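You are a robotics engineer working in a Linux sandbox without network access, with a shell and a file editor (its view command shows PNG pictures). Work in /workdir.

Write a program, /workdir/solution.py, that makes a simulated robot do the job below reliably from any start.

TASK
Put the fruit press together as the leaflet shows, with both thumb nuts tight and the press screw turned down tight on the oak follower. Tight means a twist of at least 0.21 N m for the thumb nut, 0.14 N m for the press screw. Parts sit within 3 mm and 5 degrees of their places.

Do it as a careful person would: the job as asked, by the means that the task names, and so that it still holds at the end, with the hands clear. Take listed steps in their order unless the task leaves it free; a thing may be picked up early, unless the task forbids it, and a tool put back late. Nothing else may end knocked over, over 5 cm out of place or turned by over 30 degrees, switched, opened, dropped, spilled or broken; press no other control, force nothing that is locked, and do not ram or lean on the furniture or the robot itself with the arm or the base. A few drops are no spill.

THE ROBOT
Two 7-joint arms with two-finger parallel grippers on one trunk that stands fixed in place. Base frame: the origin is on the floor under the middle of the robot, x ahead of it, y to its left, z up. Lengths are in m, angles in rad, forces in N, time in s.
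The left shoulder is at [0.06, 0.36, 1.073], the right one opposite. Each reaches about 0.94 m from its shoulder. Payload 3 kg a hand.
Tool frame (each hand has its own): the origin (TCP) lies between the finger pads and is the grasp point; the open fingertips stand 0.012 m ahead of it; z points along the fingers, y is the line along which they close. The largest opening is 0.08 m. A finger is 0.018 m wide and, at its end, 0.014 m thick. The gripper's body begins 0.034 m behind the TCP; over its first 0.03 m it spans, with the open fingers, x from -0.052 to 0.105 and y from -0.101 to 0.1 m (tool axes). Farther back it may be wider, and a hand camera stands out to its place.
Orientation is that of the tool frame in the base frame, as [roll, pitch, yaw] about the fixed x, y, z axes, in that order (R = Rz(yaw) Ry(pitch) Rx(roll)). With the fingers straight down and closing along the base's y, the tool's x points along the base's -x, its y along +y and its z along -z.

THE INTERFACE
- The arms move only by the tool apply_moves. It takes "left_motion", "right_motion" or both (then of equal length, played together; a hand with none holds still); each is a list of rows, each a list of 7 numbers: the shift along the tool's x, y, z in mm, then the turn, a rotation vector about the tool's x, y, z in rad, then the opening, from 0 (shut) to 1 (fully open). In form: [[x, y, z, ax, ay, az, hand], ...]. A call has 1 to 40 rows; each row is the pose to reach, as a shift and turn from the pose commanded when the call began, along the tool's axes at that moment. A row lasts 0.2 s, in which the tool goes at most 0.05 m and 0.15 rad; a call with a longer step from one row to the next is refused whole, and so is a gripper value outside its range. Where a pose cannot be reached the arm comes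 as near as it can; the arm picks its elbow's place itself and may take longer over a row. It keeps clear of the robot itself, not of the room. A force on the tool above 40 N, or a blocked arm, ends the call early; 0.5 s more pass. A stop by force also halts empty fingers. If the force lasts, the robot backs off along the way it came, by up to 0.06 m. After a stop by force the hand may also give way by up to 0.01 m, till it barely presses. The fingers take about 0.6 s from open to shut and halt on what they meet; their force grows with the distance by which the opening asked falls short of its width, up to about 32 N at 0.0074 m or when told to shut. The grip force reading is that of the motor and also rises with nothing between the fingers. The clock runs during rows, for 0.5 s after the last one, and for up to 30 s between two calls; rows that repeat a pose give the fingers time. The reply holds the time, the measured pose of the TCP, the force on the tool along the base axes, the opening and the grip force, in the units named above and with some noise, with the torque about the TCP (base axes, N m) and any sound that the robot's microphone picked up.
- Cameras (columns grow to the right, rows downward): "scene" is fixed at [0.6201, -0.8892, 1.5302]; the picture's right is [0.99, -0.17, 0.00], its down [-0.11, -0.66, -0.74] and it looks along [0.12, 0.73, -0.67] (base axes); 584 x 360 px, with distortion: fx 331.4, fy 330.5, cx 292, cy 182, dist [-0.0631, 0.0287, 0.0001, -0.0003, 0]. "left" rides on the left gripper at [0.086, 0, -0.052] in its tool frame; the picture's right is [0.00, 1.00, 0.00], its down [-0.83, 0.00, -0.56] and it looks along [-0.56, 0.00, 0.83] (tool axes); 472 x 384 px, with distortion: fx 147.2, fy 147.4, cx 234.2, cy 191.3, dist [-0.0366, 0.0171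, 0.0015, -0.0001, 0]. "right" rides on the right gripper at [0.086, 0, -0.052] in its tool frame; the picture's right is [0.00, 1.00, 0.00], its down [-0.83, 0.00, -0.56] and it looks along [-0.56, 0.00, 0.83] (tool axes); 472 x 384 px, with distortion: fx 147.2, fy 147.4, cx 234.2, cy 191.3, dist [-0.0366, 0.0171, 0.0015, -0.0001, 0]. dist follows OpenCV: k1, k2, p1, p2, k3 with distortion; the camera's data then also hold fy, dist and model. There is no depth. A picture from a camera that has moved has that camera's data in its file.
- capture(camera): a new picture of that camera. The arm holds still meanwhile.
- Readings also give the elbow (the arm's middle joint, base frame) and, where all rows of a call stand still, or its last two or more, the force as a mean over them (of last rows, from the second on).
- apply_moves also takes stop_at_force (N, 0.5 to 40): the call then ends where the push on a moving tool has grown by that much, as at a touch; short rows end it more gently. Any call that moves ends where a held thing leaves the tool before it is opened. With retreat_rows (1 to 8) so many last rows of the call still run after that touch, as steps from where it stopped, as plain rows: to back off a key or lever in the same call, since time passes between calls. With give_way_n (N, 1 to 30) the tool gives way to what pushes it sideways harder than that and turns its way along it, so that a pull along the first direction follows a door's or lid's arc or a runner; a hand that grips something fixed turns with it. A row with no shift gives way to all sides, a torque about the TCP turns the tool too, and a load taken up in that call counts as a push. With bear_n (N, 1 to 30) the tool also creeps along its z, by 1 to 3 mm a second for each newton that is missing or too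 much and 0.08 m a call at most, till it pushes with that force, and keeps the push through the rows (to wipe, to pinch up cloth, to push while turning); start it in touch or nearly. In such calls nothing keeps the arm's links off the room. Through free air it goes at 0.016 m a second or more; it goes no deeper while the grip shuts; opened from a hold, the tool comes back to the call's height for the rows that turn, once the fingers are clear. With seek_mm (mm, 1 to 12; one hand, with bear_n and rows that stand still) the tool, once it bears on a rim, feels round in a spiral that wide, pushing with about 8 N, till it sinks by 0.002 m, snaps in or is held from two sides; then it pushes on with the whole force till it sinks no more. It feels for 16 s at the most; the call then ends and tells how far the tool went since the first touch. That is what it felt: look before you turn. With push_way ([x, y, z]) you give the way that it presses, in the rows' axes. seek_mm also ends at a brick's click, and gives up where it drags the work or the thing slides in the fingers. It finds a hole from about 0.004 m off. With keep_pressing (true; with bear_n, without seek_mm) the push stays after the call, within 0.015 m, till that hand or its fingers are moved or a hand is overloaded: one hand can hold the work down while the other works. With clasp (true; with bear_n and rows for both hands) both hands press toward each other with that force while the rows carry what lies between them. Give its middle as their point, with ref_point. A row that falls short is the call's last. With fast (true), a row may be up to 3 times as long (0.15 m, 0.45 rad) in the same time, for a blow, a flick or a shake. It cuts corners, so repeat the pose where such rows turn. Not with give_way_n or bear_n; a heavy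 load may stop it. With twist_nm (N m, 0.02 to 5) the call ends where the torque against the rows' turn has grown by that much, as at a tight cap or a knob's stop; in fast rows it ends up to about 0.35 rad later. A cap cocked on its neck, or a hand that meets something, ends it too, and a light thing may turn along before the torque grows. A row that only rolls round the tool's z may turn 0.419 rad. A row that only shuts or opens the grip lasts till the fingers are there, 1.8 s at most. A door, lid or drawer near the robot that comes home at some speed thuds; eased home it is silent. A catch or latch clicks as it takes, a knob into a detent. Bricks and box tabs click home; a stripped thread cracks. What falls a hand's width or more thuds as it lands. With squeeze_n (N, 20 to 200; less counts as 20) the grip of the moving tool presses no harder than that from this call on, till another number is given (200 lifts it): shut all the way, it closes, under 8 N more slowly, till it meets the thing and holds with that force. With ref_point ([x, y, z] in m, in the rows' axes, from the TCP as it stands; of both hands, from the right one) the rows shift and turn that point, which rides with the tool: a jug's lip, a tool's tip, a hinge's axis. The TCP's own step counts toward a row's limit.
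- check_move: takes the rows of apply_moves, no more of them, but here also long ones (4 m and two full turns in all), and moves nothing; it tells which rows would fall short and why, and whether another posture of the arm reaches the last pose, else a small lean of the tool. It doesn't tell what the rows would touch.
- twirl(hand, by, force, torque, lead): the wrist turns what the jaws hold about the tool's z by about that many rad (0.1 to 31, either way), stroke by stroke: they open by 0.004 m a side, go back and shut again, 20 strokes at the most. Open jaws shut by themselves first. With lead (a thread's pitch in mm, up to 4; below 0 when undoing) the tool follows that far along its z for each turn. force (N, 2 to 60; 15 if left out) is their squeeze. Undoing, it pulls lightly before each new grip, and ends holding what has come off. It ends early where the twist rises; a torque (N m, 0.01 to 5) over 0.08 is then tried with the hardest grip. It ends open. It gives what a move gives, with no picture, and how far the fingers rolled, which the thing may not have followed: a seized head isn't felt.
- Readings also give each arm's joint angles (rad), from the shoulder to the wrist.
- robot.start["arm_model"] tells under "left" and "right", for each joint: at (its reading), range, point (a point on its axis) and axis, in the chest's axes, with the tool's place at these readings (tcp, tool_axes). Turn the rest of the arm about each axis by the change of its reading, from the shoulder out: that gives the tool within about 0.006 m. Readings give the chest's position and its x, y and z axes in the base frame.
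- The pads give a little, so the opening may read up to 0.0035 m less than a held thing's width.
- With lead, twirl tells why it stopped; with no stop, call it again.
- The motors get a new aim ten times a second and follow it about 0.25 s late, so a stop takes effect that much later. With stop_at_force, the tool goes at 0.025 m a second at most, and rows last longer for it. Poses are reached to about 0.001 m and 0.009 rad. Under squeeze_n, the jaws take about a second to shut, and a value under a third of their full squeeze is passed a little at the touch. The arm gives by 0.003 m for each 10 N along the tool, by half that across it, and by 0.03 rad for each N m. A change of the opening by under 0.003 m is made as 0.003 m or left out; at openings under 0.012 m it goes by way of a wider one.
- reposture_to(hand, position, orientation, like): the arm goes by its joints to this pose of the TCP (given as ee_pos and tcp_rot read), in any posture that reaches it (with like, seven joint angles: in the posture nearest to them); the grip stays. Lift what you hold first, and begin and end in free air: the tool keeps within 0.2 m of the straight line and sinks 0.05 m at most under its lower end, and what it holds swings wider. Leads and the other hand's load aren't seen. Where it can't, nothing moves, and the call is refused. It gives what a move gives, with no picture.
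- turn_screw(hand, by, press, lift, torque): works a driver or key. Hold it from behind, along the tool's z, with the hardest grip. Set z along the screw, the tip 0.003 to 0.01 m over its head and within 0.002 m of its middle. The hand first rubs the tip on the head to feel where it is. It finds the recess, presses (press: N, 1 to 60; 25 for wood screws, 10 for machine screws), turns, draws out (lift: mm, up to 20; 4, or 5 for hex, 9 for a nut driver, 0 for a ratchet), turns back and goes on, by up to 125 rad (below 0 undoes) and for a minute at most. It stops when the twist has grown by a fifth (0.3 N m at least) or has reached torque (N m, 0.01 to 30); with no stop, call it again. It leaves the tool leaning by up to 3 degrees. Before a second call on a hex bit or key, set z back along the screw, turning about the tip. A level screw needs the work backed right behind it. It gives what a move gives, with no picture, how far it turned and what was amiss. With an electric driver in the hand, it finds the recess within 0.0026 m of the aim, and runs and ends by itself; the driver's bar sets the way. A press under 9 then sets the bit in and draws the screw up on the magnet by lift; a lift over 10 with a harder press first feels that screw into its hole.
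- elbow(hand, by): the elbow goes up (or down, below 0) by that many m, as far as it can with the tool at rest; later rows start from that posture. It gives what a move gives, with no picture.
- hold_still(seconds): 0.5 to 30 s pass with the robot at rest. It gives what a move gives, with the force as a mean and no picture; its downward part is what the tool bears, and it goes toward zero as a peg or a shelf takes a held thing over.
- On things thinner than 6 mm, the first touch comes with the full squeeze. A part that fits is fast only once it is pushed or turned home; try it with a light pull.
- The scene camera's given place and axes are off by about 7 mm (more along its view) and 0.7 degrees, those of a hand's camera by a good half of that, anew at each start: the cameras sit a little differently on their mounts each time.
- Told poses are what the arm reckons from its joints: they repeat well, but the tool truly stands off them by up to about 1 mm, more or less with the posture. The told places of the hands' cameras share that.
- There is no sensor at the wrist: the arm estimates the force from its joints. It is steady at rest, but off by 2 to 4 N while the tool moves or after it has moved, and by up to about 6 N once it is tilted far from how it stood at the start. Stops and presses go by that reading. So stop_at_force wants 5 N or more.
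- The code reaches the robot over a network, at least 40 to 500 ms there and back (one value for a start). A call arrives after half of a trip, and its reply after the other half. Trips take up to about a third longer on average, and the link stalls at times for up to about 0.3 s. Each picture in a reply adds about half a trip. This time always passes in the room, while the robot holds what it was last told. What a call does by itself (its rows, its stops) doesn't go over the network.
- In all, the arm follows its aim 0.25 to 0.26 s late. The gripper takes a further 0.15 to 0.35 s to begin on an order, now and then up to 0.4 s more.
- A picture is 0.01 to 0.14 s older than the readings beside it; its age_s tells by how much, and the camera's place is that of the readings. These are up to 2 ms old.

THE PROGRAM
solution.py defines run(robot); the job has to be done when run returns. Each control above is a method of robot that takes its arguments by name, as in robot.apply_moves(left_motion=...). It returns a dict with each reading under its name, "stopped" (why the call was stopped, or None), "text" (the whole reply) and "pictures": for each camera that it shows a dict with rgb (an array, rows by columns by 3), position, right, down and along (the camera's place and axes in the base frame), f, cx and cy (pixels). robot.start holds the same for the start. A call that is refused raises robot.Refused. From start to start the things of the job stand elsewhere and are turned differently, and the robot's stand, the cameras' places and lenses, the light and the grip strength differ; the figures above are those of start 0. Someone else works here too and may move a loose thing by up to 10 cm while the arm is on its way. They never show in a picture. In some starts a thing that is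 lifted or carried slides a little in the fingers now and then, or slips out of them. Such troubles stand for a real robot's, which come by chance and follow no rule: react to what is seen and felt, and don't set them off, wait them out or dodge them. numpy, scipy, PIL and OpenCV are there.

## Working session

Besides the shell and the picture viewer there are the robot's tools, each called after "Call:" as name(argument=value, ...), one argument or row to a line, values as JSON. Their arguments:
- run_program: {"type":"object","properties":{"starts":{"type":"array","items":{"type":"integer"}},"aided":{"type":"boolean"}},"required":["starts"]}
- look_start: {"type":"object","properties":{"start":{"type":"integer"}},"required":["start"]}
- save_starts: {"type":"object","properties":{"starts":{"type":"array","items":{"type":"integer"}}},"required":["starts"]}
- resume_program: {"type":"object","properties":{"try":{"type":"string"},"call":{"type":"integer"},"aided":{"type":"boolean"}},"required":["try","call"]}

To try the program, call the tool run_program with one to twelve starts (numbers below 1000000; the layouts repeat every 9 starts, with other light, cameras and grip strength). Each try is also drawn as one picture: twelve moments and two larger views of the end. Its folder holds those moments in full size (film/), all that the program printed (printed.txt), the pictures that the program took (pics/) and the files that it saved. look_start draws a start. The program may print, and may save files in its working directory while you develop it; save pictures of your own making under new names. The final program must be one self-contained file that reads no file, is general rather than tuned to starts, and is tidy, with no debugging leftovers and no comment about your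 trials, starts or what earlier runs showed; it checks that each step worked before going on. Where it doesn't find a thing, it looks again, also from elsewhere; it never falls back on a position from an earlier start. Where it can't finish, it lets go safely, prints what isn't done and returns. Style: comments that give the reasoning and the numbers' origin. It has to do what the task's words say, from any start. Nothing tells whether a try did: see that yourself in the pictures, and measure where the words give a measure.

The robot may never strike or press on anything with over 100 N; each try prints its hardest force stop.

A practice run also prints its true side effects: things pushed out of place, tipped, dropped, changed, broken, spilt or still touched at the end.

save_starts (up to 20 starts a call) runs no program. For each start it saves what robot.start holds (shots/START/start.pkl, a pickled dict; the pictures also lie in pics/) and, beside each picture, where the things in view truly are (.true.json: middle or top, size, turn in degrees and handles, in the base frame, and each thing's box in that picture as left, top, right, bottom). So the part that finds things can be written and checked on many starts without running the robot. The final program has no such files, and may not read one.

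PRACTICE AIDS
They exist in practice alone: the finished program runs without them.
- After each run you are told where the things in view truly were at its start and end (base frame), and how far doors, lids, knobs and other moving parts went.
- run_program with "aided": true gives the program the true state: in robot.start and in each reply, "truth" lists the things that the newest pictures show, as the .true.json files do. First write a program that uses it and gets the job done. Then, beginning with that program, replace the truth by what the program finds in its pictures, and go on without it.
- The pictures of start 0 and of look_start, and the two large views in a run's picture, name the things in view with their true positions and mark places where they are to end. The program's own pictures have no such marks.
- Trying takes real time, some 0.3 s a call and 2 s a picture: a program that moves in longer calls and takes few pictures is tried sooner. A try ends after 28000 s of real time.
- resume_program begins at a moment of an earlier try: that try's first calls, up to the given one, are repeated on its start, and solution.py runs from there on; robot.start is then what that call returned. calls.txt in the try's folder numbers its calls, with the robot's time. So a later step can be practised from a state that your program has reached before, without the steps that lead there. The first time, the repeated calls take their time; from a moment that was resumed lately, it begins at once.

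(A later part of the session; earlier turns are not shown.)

```bash
cd /workdir; wc -l src/*; cat src/a_geometry.py src/b_parts.py
```

```text
  324 src/a_geometry.py
  181 src/b_parts.py
  339 src/c_vision.py
  171 src/d_arm.py
  337 src/e_bench.py
  488 src/f_job.py
 1840 total
"""Puts the fruit press together with two arms and their hand cameras.

Every part has a small solid model. The models serve to find the parts in the pictures, to measure
how a part sits in the fingers, and to choose grips that reach and touch nothing else.
Lengths are in m, angles in rad, forces in N. A pose is a 4 x 4 matrix.
"""
from dataclasses import dataclass, replace
from functools import cached_property, partial
from itertools import chain, islice, product

import cv2
import numpy as np
from scipy.spatial import ConvexHull, cKDTree
from scipy.spatial.transform import Rotation
from scipy.stats import siegelslopes

# ----------------------------------------------------------------------------------------------
# Poses and solids
# ----------------------------------------------------------------------------------------------

UP = np.array([0.0, 0.0, 1.0])
TURN = 2 * np.pi
SIDES = 24  # a 24-gon stays within 1 % of its circle
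RED, OAK, WALNUT, BRASS, PALE, BLACK, GREY, HOLE, MIRROR = range(9)


def frame(place=(0, 0, 0), yaw=0.0, turn=None):
    """The pose at a place, turned about the upright by yaw or by a rotation vector."""
    pose = np.eye(4)
    pose[:3, :3] = Rotation.from_rotvec((0, 0, yaw) if turn is None else turn).as_matrix()
    pose[:3, 3] = place
    return pose


def inverse(pose):
    return np.linalg.inv(pose)


def carry(pose, points):
    return np.asarray(points) @ pose[:3, :3].T + pose[:3, 3]


def shifted(pose, shift):
    return frame(shift) @ pose


def heading(angle):
    angle = np.asarray(angle, float)
    return np.stack([np.cos(angle), np.sin(angle), 0 * angle], -1)


def bearing(vector):
    return np.arctan2(vector[1], vector[0])


def length(vectors):
    return np.linalg.norm(vectors, axis=-1)


def unit(vectors):
    return vectors / np.maximum(length(vectors), 1e-12)[..., None]


def circle(radius, at=(0, 0), count=SIDES, phase=0.0):
    return radius * heading(phase + TURN * np.arange(count) / count) + [*at, 0]


def rectangle(size, at=(0, 0), yaw=0.0):
    corners = np.array([[1, 1, 0], [-1, 1, 0], [-1, -1, 0], [1, -1, 0]]) * [*size, 0] / 2
    return carry(frame([*at, 0], yaw), corners)


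def along(start, end, spacing):
    """Evenly spaced points of a line, without its ends."""
    count = max(1, int(length(end - start) / spacing))
    return start + (np.arange(count)[:, None] + 0.5) / count * (end - start)


class Shape:
    """A solid made of upright prisms, with the edges and colours by which it is recognised."""

    EDGE_SPACING = 0.004  # about 4 pixels in a close view
    SKIN_SPACING = 0.008  # as thick as the thinnest obstacle, a tie rod

    def __init__(self, bevel=0.0):
        self.bevel = bevel  # the radius to which its outer edges are rounded
        self.hulls = np.zeros((0, SIDES + 2, 4))  # per prism its planes: inside, n . p + d < 0
        self.balls = np.zeros((0, 4))  # per prism a sphere round it
        self.corners = np.zeros((0, 3))
        self.skin = np.zeros((0, 3))  # points all over its surface
        self.coat = np.zeros((0, 4))  # their normals and colours
        self.edges = np.zeros((0, 16))  # point, tangent, the two faces' normals and widths, darkness, bevel
        self.barrels = []  # round sides, whose outline depends on the viewer
        self.spots = np.zeros((0, 4))  # point, colour

    def block(self, outline, low, high, colour=MIRROR):
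        """A convex prism that blocks the view and the hand, but whose edges are not looked for."""
        ahead = np.roll(outline, -1, 0)
        normals = np.cross(unit(ahead - outline), UP)
        planes = np.vstack([np.c_[normals, -(normals * outline).sum(1)], [0, 0, -1, low], [0, 0, 1, -high]])
        self.hulls = np.concatenate([self.hulls, [np.resize(planes, (SIDES + 2, 4))]])
        middle = outline.mean(0)
        radius = np.hypot(length(outline - middle).max(), (high - low) / 2)
        self.balls = np.vstack([self.balls, [*middle[:2], (low + high) / 2, radius]])
        self.corners = np.vstack([self.corners, outline + low * UP, outline + high * UP])
        sides = [np.vstack([a, along(a, b, self.SKIN_SPACING)]) for a, b in zip(outline, ahead)]
        rim, outward = np.vstack(sides), np.repeat(normals, [len(side) for side in sides], 0)
        rings = int(length(rim - middle).min() / self.SKIN_SPACING) + 1
        lid = np.vstack([middle + (rim - middle) * k / rings for k in range(rings)])
        levels = np.linspace(low, high, int((high - low) / self.SKIN_SPACING) + 2)
        skin = np.vstack([rim + z * UP for z in levels] + [lid + low * UP, lid + high * UP])
        _, kept = np.unique(np.round(skin / (0.6 * self.SKIN_SPACING)), axis=0, return_index=True)
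        facing = np.vstack([outward] * len(levels) + [0 * lid - UP, 0 * lid + UP])
        self.skin = np.vstack([self.skin, skin[kept]])
        self.coat = np.vstack([self.coat, np.c_[facing[kept], np.full(len(kept), colour)]])
        return self

    def ring_block(self, inner, outer, low, high, colour):
        count = 16
        inside, outside = circle(inner, count=count), circle(outer, count=count)
        for k in range(count):
            self.block(np.array([inside[k - 1], outside[k - 1], outside[k], inside[k]]), low, high, colour)
        return self

    def add_edge(self, points, tangent, first, second, widths, dark=False):
        rows = np.zeros((len(points), 16))
        rows[:, :3], rows[:, 3:6], rows[:, 6:9], rows[:, 9:12] = points, tangent, first, second
        rows[:, 12:] = *widths, dark, 0 if dark else self.bevel
        self.edges = np.vstack([self.edges, rows])

    def add_spots(self, points, colour):
        if colour != MIRROR:
            self.spots = np.vstack([self.spots, np.c_[points, np.full(len(points), colour)]])

    def rim(self, radius, z, at=(0, 0), facing=1, side=1, widths=(1, 1), dark=False):
        """A round edge between a level face (facing up or down) and a wall (side: out or in)."""
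        normals = circle(1, count=int(np.clip(TURN * radius / self.EDGE_SPACING, 16 - 10 * dark, 64)))
        self.add_edge(radius * normals + [*at, z], np.cross(UP, normals), facing * UP, side * normals, widths, dark)
        return self

    def border(self, outline, z, facing=1, side=1, widths=(1, 1), dark=False):
        for start, end in zip(outline, np.roll(outline, -1, 0)):
            tangent = unit(end - start)
            spacing = np.clip(self.EDGE_SPACING, *(length(end - start) / np.array([24, 6.1])))
            self.add_edge(along(start, end, spacing) + z * UP, tangent, facing * UP,
                          side * np.cross(tangent, UP), widths, dark)
        return self

    def prism(self, outline, low, high, colour):
        self.block(outline, low, high, colour)
        sides = np.roll(outline, -1, 0) - outline
        normals, widths = np.cross(unit(sides), UP), length(sides)
        for z, facing in (low, -1), (high, 1):
            self.border(outline, z, facing, widths=(widths.min(), high - low))
            inset = 0.8 * outline + 0.2 * outline.mean(0) + z * UP
            self.add_spots(np.vstack([along(a, b, 0.03) for a, b in zip(inset, np.roll(inset, -1, 0))]), colour)
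        for k, corner in enumerate(outline):
            self.add_edge(along(corner + low * UP, corner + high * UP, 2 * self.EDGE_SPACING), UP,
                          normals[k - 1], normals[k], (widths[k - 1], widths[k]))
            middle = corner + sides[k] / 2
            self.add_spots(along(middle + low * UP, middle + high * UP, 0.03), colour)
        return self

    def drum(self, radius, low, high, colour, at=(0, 0), bore=0.0, ends=None):
        """A cylinder, whose ends may have another colour. Its bore is only a dark mark."""
        self.block(circle(radius, at), low, high, colour).barrels.append((*at, low, high, radius))
        for z, facing in (low, -1), (high, 1):
            self.rim(radius, z, at, facing, widths=(radius - bore, high - low))
            self.add_spots(circle(0.6 * radius + 0.4 * bore, at, 6) + z * UP, colour if ends is None else ends)
            if bore:
                self.hole(bore, z, at, facing)
        for point in circle(radius, at, 6):
            self.add_spots(along(point + low * UP, point + high * UP, 0.03), colour)
        return self

    def hole(self, radius, z, at=(0, 0), facing=1):
        self.add_spots([[*at, z]], HOLE)
        return self.rim(radius, z, at, facing, side=-1, dark=True)

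    def slot(self, outline, z):
        self.add_spots([outline.mean(0) + z * UP], HOLE)
        return self.border(outline, z, side=-1, dark=True)

    def join(self, other, pose):
        """Adds another shape that stands upright on this one."""
        pose = frame(pose[:3, 3], bearing(pose[:3, 0]))
        self.hulls = np.concatenate([self.hulls, other.hulls @ inverse(pose)])
        self.balls = np.vstack([self.balls, np.c_[carry(pose, other.balls[:, :3]), other.balls[:, 3]]])
        self.corners = np.vstack([self.corners, carry(pose, other.corners)])
        self.skin = np.vstack([self.skin, carry(pose, other.skin)])
        self.coat = np.vstack([self.coat, np.c_[other.coat[:, :3] @ pose[:3, :3].T, other.coat[:, 3]]])
        self.spots = np.vstack([self.spots, np.c_[carry(pose, other.spots[:, :3]), other.spots[:, 3]]])
        ways = (other.edges[:, 3:12].reshape(-1, 3) @ pose[:3, :3].T).reshape(-1, 9)
        self.edges = np.vstack([self.edges, np.c_[carry(pose, other.edges[:, :3]), ways, other.edges[:, 12:]]])
        for x, y, low, high, radius in other.barrels:
            x, y, z = carry(pose, (x, y, 0))
            self.barrels.append((x, y, z + low, z + high, radius))
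        return self

    @cached_property
    def rests(self):
        """The ways that may point down when the shape lies on a level top: its centre is then over a face."""
        planes, centre = ConvexHull(self.corners).equations, self.skin.mean(0)
        feet = centre - planes[:, :3] * (planes @ [*centre, 1])[:, None]
        return np.unique(planes[(feet @ planes[:, :3].T + planes[:, 3]).max(1) < 1e-6, :3].round(5), axis=0)

    def outline(self, eye, focal):
        """The edges that face an eye: points, tangents and, at holes, the way to the dark side."""
        points, tangents, first, second = np.split(self.edges[:, :12], 4, axis=1)
        sight = unit(eye - points)
        facing = np.c_[(first * sight).sum(1), (second * sight).sum(1)]
        pixels = facing * self.edges[:, 12:14] * (focal / length(eye - points))[:, None]
        # A crease within 3 pixels of the next edge cannot be told from it.
        kept = (facing.max(1) > 0) & ((facing.min(1) <= 0) | (pixels.min(1) > 3))
        # A rounded edge shows at the middle of its rounding, or where the line of sight grazes it.
        outward, grazed = first + second, np.cross(tangents, sight)
        grazed *= np.sign((grazed * outward).sum(1))[:, None]
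        shown = unit(np.where(facing.min(1)[:, None] > 0, outward, grazed))
        points = points + self.edges[:, 15:] * (shown - outward / (1 + (first * second).sum(1))[:, None])
        rows = [np.c_[points, tangents, second * self.edges[:, 14:15]][kept]]
        for x, y, low, high, radius in self.barrels:
            toward = eye[:2] - (x, y)
            if length(toward) > 1.5 * radius:
                for normal in heading(bearing(toward) + np.arccos(radius / length(toward)) * np.array([1, -1])):
                    foot = radius * normal + (x, y, 0)
                    line = along(foot + low * UP, foot + high * UP, self.EDGE_SPACING)
                    rows.append(np.c_[line, np.tile([*UP, 0, 0, 0], (len(line), 1))])
        return np.vstack(rows)

    def hides(self, points, eye, margin):
        """Which points the shape, grown by a margin, hides from the eye."""
        sight = eye - points
        offsets = self.balls[None, :, :3] - points[:, None]
        nearest = np.clip(np.einsum('pbk,pk->pb', offsets, sight) / (sight ** 2).sum(1)[:, None], 0, 1)
        rays, prisms = np.nonzero(length(offsets - nearest[..., None] * sight[:, None]) < self.balls[:, 3] + 0.002)
        planes = self.hulls[prisms]
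        outside = np.einsum('nsk,nk->ns', planes[..., :3], points[rays]) + planes[..., 3] - margin
        rate = np.einsum('nsk,nk->ns', planes[..., :3], sight[rays])
        crossing = -outside / np.where(rate == 0, 1e-12, rate)
        enters = np.where(rate < 0, crossing, 0).max(1, initial=0)
        leaves = np.where(rate >= 0, crossing, 1).min(1, initial=1)
        return np.isin(np.arange(len(points)), rays[enters < leaves])

    def gap(self, points, enough):
        """The least distance of some points from the shape; distances above 'enough' are not told."""
        near = ((points[:, None] - self.balls[None, :, :3]) ** 2).sum(-1) < (self.balls[:, 3] + enough) ** 2
        for prism in np.flatnonzero(near.any(0)):
            planes = self.hulls[prism]
            enough = min(enough, (points[near[:, prism]] @ planes[:, :3].T + planes[:, 3]).max(1).min())
        return enough


class Thing:
    """A shape at a pose, with the things that ride on it."""

    def __init__(self, name, shape, pose):
        self.name, self.shape, self.pose = name, shape, pose
        self.riders = []
        self.original = self  # a thing that is tried at other poses must not hide itself

    @property
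    def place(self):
        return self.pose[:3, 3]

    @property
    def skin(self):
        return carry(self.pose, self.shape.skin)

    @property
    def middle(self):
        return carry(self.pose, (self.shape.skin.min(0) + self.shape.skin.max(0)) / 2)

    @property
    def tilt(self):
        return np.arccos(np.clip(self.pose[2, 2], -1, 1))

    def overturned(self):
        return self.at(self.pose @ frame(self.shape.skin[:, 2].max() * UP, turn=(TURN / 2, 0, 0)))

    def resting(self, down, floor):
        """The thing, tipped about its middle till one of its own ways points down, and set on a floor."""
        tip = Rotation.align_vectors([-UP], [self.pose[:3, :3] @ down])[0].as_rotvec()
        pose = frame(self.middle, turn=tip) @ shifted(self.pose, -self.middle)
        return self.at(shifted(pose, (floor - carry(pose, self.shape.corners)[:, 2].min()) * UP))

    def at(self, pose):
        twin = Thing(self.name, self.shape, pose)
        twin.original = self.original
        return twin

    def move_to(self, pose):
        for rider in self.riders:
            rider.move_to(pose @ inverse(self.pose) @ rider.pose)
        self.pose = pose

    def laden(self):
        """The thing and its riders as one solid."""
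        shape = Shape()
        for member in [self, *self.riders]:
            shape.join(member.shape, inverse(self.pose) @ member.pose)
        whole = self.at(self.pose)
        whole.shape = shape
        return whole


class Relief:
    """How high some things reach over each spot of a floor, with a margin round them."""

    CELL, CORNER, CELLS = 0.004, np.array([0.2, -1.2]), np.array([300, 600])

    def __init__(self, floor, things, margin=0.0):
        tops = np.full(self.CELLS, floor, np.float32)
        for thing in things:
            np.maximum.at(tops, self.cells(thing.skin), thing.skin[:, 2])
        brush = cv2.getStructuringElement(cv2.MORPH_ELLIPSE, (2 * round(margin / self.CELL) + 1,) * 2)
        self.tops = cv2.dilate(cv2.morphologyEx(tops, cv2.MORPH_CLOSE, np.ones((5, 5))), brush)

    def cells(self, points):
        cells = np.clip(((points[..., :2] - self.CORNER) / self.CELL).astype(int), 0, self.CELLS - 1)
        return cells[..., 0], cells[..., 1]

    def clearance(self, points):
        """How far a set of points, or each of several sets, could sink before it touches."""
        return (points[..., 2] - self.tops[self.cells(points)]).min(-1)


# ----------------------------------------------------------------------------------------------
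# The parts. Sizes were measured on the parts; z = 0 is the face on which a part stands.
# ----------------------------------------------------------------------------------------------

STAVES = 11
STAVE_SIZE, STAVE_HEIGHT = (0.012, 0.032), 0.105
SOCKET_RADIUS, SOCKET_TOP, WELL_FLOOR, WELL_RADIUS = 0.066, 0.0484, 0.030, 0.056
ROD_SPAN, POST_TOP, ROD_TOP = 0.125, 0.100, 0.2055
DISC_HEIGHT, HOOP_HEIGHT, FOLLOWER_HEIGHT, SLEEVE_HEIGHT = 0.017, 0.021, 0.118, 0.072
BAR_HEIGHT, BOSS_TOP, NUT_HEIGHT, SCREW_HEIGHT = 0.018, 0.026, 0.016, 0.1
RACK_SLOTS = [(x, y) for x in (-0.052, 0, 0.052) for y in (-0.031, 0.031)]
RACK_FLOOR, RACK_TOP, STAND_TOP = 0.008, 0.0262, 0.012
STAND_PEGS, STAND_SCREW = (-0.052, -0.008), 0.04


def base_shape():
    """The axis of the basket is z, and x points away from the spout, at the first socket."""
    shape = Shape().ring_block(WELL_RADIUS, 0.079, 0.02, SOCKET_TOP, RED).ring_block(0.099, 0.1028, 0.02, 0.0508, RED)
    shape.block(circle(0.1), 0.02, WELL_FLOOR, RED).rim(0.1028, 0.0508)
    shape.add_spots(np.vstack([circle(0.03, count=4), circle(0.09, count=12)]) + WELL_FLOOR * UP, RED)
    for angle in TURN * np.arange(STAVES) / STAVES:
        shape.slot(rectangle(STAVE_SIZE, SOCKET_RADIUS * heading(angle)[:2], angle), SOCKET_TOP)
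    shape.block(rectangle((0.04, 0.024), (-0.113, 0)), 0.027, 0.04, RED)
    shape.add_spots([[-0.112, 0, 0.032], [-0.125, 0, 0.032]], RED)
    for y in -ROD_SPAN, ROD_SPAN:
        shape.join(Shape(bevel=0.0015).prism(rectangle((0.1685, 0.0265)), 0, 0.013, RED), frame((0, 1.006 * y, 0)))
        shape.block(rectangle((0.03, 0.0456), (0, 0.974 * y)), 0, 0.027, RED)
        shape.drum(0.0112, 0.027, POST_TOP, RED, (0, y))
        shape.block(circle(0.004, (0, y)), POST_TOP, ROD_TOP).barrels.append((0, y, POST_TOP, ROD_TOP, 0.0038))
        shape.rim(0.0036, ROD_TOP, (0, y), widths=(0, 1))
    return shape


def disc_shape():
    shape = Shape().drum(0.0547, 0, 0.003, MIRROR, ends=PALE).drum(0.0105, 0.003, DISC_HEIGHT, MIRROR)
    shape.add_spots(circle(0.05, count=12) + 0.003 * UP, PALE)
    return shape


def hoop_shape():
    """A wall that goes round the staves, and on top a flange that rests on them."""
    shape = Shape().ring_block(0.0745, 0.0785, 0, 0.018, BLACK).ring_block(0.0613, 0.078, 0.018, HOOP_HEIGHT, BLACK)
    shape.rim(0.0785, 0, facing=-1).rim(0.078, HOOP_HEIGHT, widths=(0.016, HOOP_HEIGHT))
    shape.rim(0.0745, 0, facing=-1, side=-1, widths=(0.004, 0.018)).rim(0.0613, 0.018, facing=-1, side=-1, widths=(0, 0))
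    shape.rim(0.0613, HOOP_HEIGHT, side=-1).barrels.append((0, 0, 0, HOOP_HEIGHT, 0.0782))
    shape.add_spots(circle(0.069, count=12) + HOOP_HEIGHT * UP, BLACK)
    return shape


def bar_shape():
    shape = Shape().prism(rectangle((0.2855, 0.034)), 0, BAR_HEIGHT, RED)
    shape.drum(0.015, BAR_HEIGHT, BOSS_TOP, BRASS, bore=0.0072)
    for x in -ROD_SPAN, ROD_SPAN:
        shape.hole(0.0045, BAR_HEIGHT, (x, 0))
        shape.add_spots([[x * share, 0, BAR_HEIGHT] for share in (0.3, 0.55)], RED)
    return shape


def screw_shape():
    """The knob is a hexagon with cut corners; two of its flats face along y."""
    knob = np.vstack([carry(frame(yaw=TURN * (k + 0.5) / 6), [[0.025, -0.01, 0], [0.025, 0.01, 0]]) for k in range(6)])
    return Shape().drum(0.006, 0, 0.085, MIRROR).prism(knob, 0.085, 0.098, BLACK)


def rack_shape():
    shape = Shape().prism(rectangle((0.1475, 0.119)), 0, RACK_TOP, WALNUT)
    for slot in RACK_SLOTS:
        shape.slot(rectangle((0.014, 0.034), slot), RACK_TOP)
    return shape


def stand_shape():
    shape = Shape().prism(rectangle((0.14, 0.07)), 0, STAND_TOP, WALNUT)
    return shape.drum(0.02, STAND_TOP, 0.038, WALNUT, (STAND_SCREW, 0))


BASE, DISC, HOOP, BAR = base_shape(), disc_shape(), hoop_shape(), bar_shape()
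SCREW, RACK, STAND = screw_shape(), rack_shape(), stand_shape()
STAVE = Shape(bevel=0.0024).prism(rectangle(STAVE_SIZE), 0, STAVE_HEIGHT, OAK)
FOLLOWER = Shape().drum(0.058, 0, 0.015, OAK).drum(0.0148, 0.015, FOLLOWER_HEIGHT, OAK, ends=PALE)
SLEEVE = Shape().drum(0.011, 0, SLEEVE_HEIGHT, MIRROR, bore=0.0043)
NUT = Shape().drum(0.009, 0, 0.0055, BRASS).drum(0.0147, 0.0055, NUT_HEIGHT, BRASS, bore=0.004)


def finger_shape(opening):
    """Both fingers in the tool frame, for an opening in m; they widen toward the palm."""
    shape = Shape()
    for side in -1, 1:
        shape.block(rectangle((0.018, 0.014), (0, side * (opening / 2 + 0.007))), -0.012, 0.012)
        shape.block(rectangle((0.02, 0.017), (0, side * (opening / 2 + 0.013))), -0.024, -0.012)
        shape.block(rectangle((0.02, 0.016), (0, side * (opening / 2 + 0.019))), -0.034, -0.024)
    return shape


def body_shape():
    """The gripper's body, the block on its back, the camera on its arm, and the wrist, in the tool frame."""
    shape = Shape().block(rectangle((0.046, 0.204)), -0.05, -0.034).block(rectangle((0.06, 0.204)), -0.115, -0.05)
    shape.block(rectangle((0.025, 0.036), (-0.0405, 0)), -0.087, -0.045)
    shape.block(rectangle((0.036, 0.03), (0.09, 0)), -0.088, -0.049)
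    shape.block(rectangle((0.05, 0.03), (0.05, 0)), -0.11, -0.08)
    return shape.block(circle(0.047), -0.29, -0.1).block(rectangle((0.05, 0.18)), -0.155, -0.11)


BODY = body_shape()
# The forearm's end, round the axis of the sixth joint; it bulges toward the robot's middle.
KNUCKLES = {side: Shape().block(circle(0.052), *ends).block(rectangle((0.1, 0.088), (0, -0.044)), -0.052, 0.052)
            for side, ends in (('left', (-0.13, 0.055)), ('right', (-0.055, 0.13)))}
FINGERS_DOWN = np.diag([-1.0, 1, -1, 1])
ANY_YAW = tuple(TURN * np.arange(24) / 24)


@dataclass(frozen=True)
class Kind:
    """How a kind of part is taken and put in."""

    shape: Shape
    width: float  # between the pads
    opening: float  # of the fingers on their way to it and from it
    floor: float  # height of the fingertips on the part
    yaws: tuple  # of the hand on the part
    seats: list  # its places on the base
    tops: list  # spots at which the fingers can press it home
    entry: float  # height over its seat at which it first meets the other parts
    mouth: float  # the same for the narrow way in
    guided: float  # the same for where it can be let go
    last: float = 0.0  # the same for where its thread begins, or the fingers come down on the staves
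    offsets: tuple = (0.0,)  # of the grip from the part's axis
    lead: float = 0.0  # of its thread, in mm
    torque: float = 0.0  # in N m, at which the task calls it tight
    reversible: bool = False  # whether it is the same either way up
    stands: bool = True  # whether it can be stood on the bench
    pinches: tuple = ()  # more ways to take it when it has fallen: floor, width and yaws


def grip_at(floor, yaw, lean, offset):
    """The tool's pose on a part, with the fingertips' lowest corner at the height of floor.

    The pads' middle, 6 mm behind their ends, lies on the part's axis or by offset beside it.
    """
    height = floor + 0.006 * abs(np.cos(lean)) + 0.009 * abs(np.sin(lean))
    return frame(yaw=yaw) @ frame((0, offset, height), turn=(0, -lean, 0)) @ FINGERS_DOWN @ frame((0, 0, -0.006))


def on_rods(height):
    return [frame((0, y, height)) for y in (ROD_SPAN, -ROD_SPAN)]


# The parts stack: staves and disc stand at the floor's level, the bar lies on the sleeves.
STAVE_TOP, BAR_LEVEL = WELL_FLOOR + STAVE_HEIGHT, POST_TOP + SLEEVE_HEIGHT
FOLLOWER_LEVEL = WELL_FLOOR + DISC_HEIGHT + 0.0005
SOCKETS = [frame(SOCKET_RADIUS * heading(angle) + WELL_FLOOR * UP, angle) for angle in TURN * np.arange(STAVES) / STAVES]
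KINDS = {
    'drain disc': Kind(DISC, 0.021, 0.04, 0.0045, ANY_YAW, [frame(WELL_FLOOR * UP)], [DISC_HEIGHT * UP],
                       entry=0.0185, mouth=0.0185, guided=0.008),
    'stave': Kind(STAVE, 0.012, 0.024, 0.084, (TURN / 4, -TURN / 4), SOCKETS, [STAVE_HEIGHT * UP],
                  entry=STAVE_HEIGHT, mouth=0.0185, guided=0.012, reversible=True,
                  pinches=tuple((z, width, (yaw, yaw + TURN / 2)) for z in (0.004, 0.024, 0.043, 0.062, 0.082)
                                for width, yaw in zip(STAVE_SIZE, (TURN / 4, 0)))),
    'hoop': Kind(HOOP, 0.017, 0.034, 0.011, ANY_YAW, [frame((STAVE_TOP - 0.018) * UP)],
                 circle(0.069, count=3, phase=TURN / 4) + HOOP_HEIGHT * UP,
                 entry=0.018, mouth=0.018, guided=0.0155, last=0.008, offsets=(0.069, -0.069)),
    'follower': Kind(FOLLOWER, 0.03, 0.05, 0.094, ANY_YAW, [frame(FOLLOWER_LEVEL * UP)], [FOLLOWER_HEIGHT * UP],
                     entry=0.091, mouth=0.091, guided=0.03, pinches=((0.07, 0.03, ANY_YAW),)),
    'sleeve': Kind(SLEEVE, 0.022, 0.036, 0.056, ANY_YAW, on_rods(POST_TOP), [],
                   entry=0.1055, mouth=0.1055, guided=0.07, last=0.013, reversible=True,
                   pinches=tuple((z, 0.022, ANY_YAW) for z in (0, 0.012, 0.027, 0.042))),
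    'crossbar': Kind(BAR, 0.034, 0.05, 0.002, (0, TURN / 2), [frame(BAR_LEVEL * UP, TURN / 4)],
                     [(x, 0, BAR_HEIGHT) for x in (0.09, -0.09)], entry=0.0335, mouth=0.0335, guided=0.006),
    'thumb nut': Kind(NUT, 0.029, 0.045, 0.003, ANY_YAW, on_rods(BAR_LEVEL + BAR_HEIGHT), [NUT_HEIGHT * UP],
                      entry=0.0157, mouth=0.0157, guided=0.011, last=0.006, lead=1.25, torque=0.21),
    'press screw': Kind(SCREW, 0.0505, 0.068, 0.08, ANY_YAW[::2], [frame((FOLLOWER_LEVEL + FOLLOWER_HEIGHT) * UP)],
                        [SCREW_HEIGHT * UP], entry=0.033, mouth=0.033, guided=0.022, last=0.016, lead=3, torque=0.14,
                        stands=False, pinches=((0.06, 0.012, ANY_YAW[::2]),)),
}


def righted(part):
    """The same part, told the right way up if both its ends are alike."""
    return part.overturned() if KINDS[part.name].reversible and part.tilt > TURN / 4 else part
```

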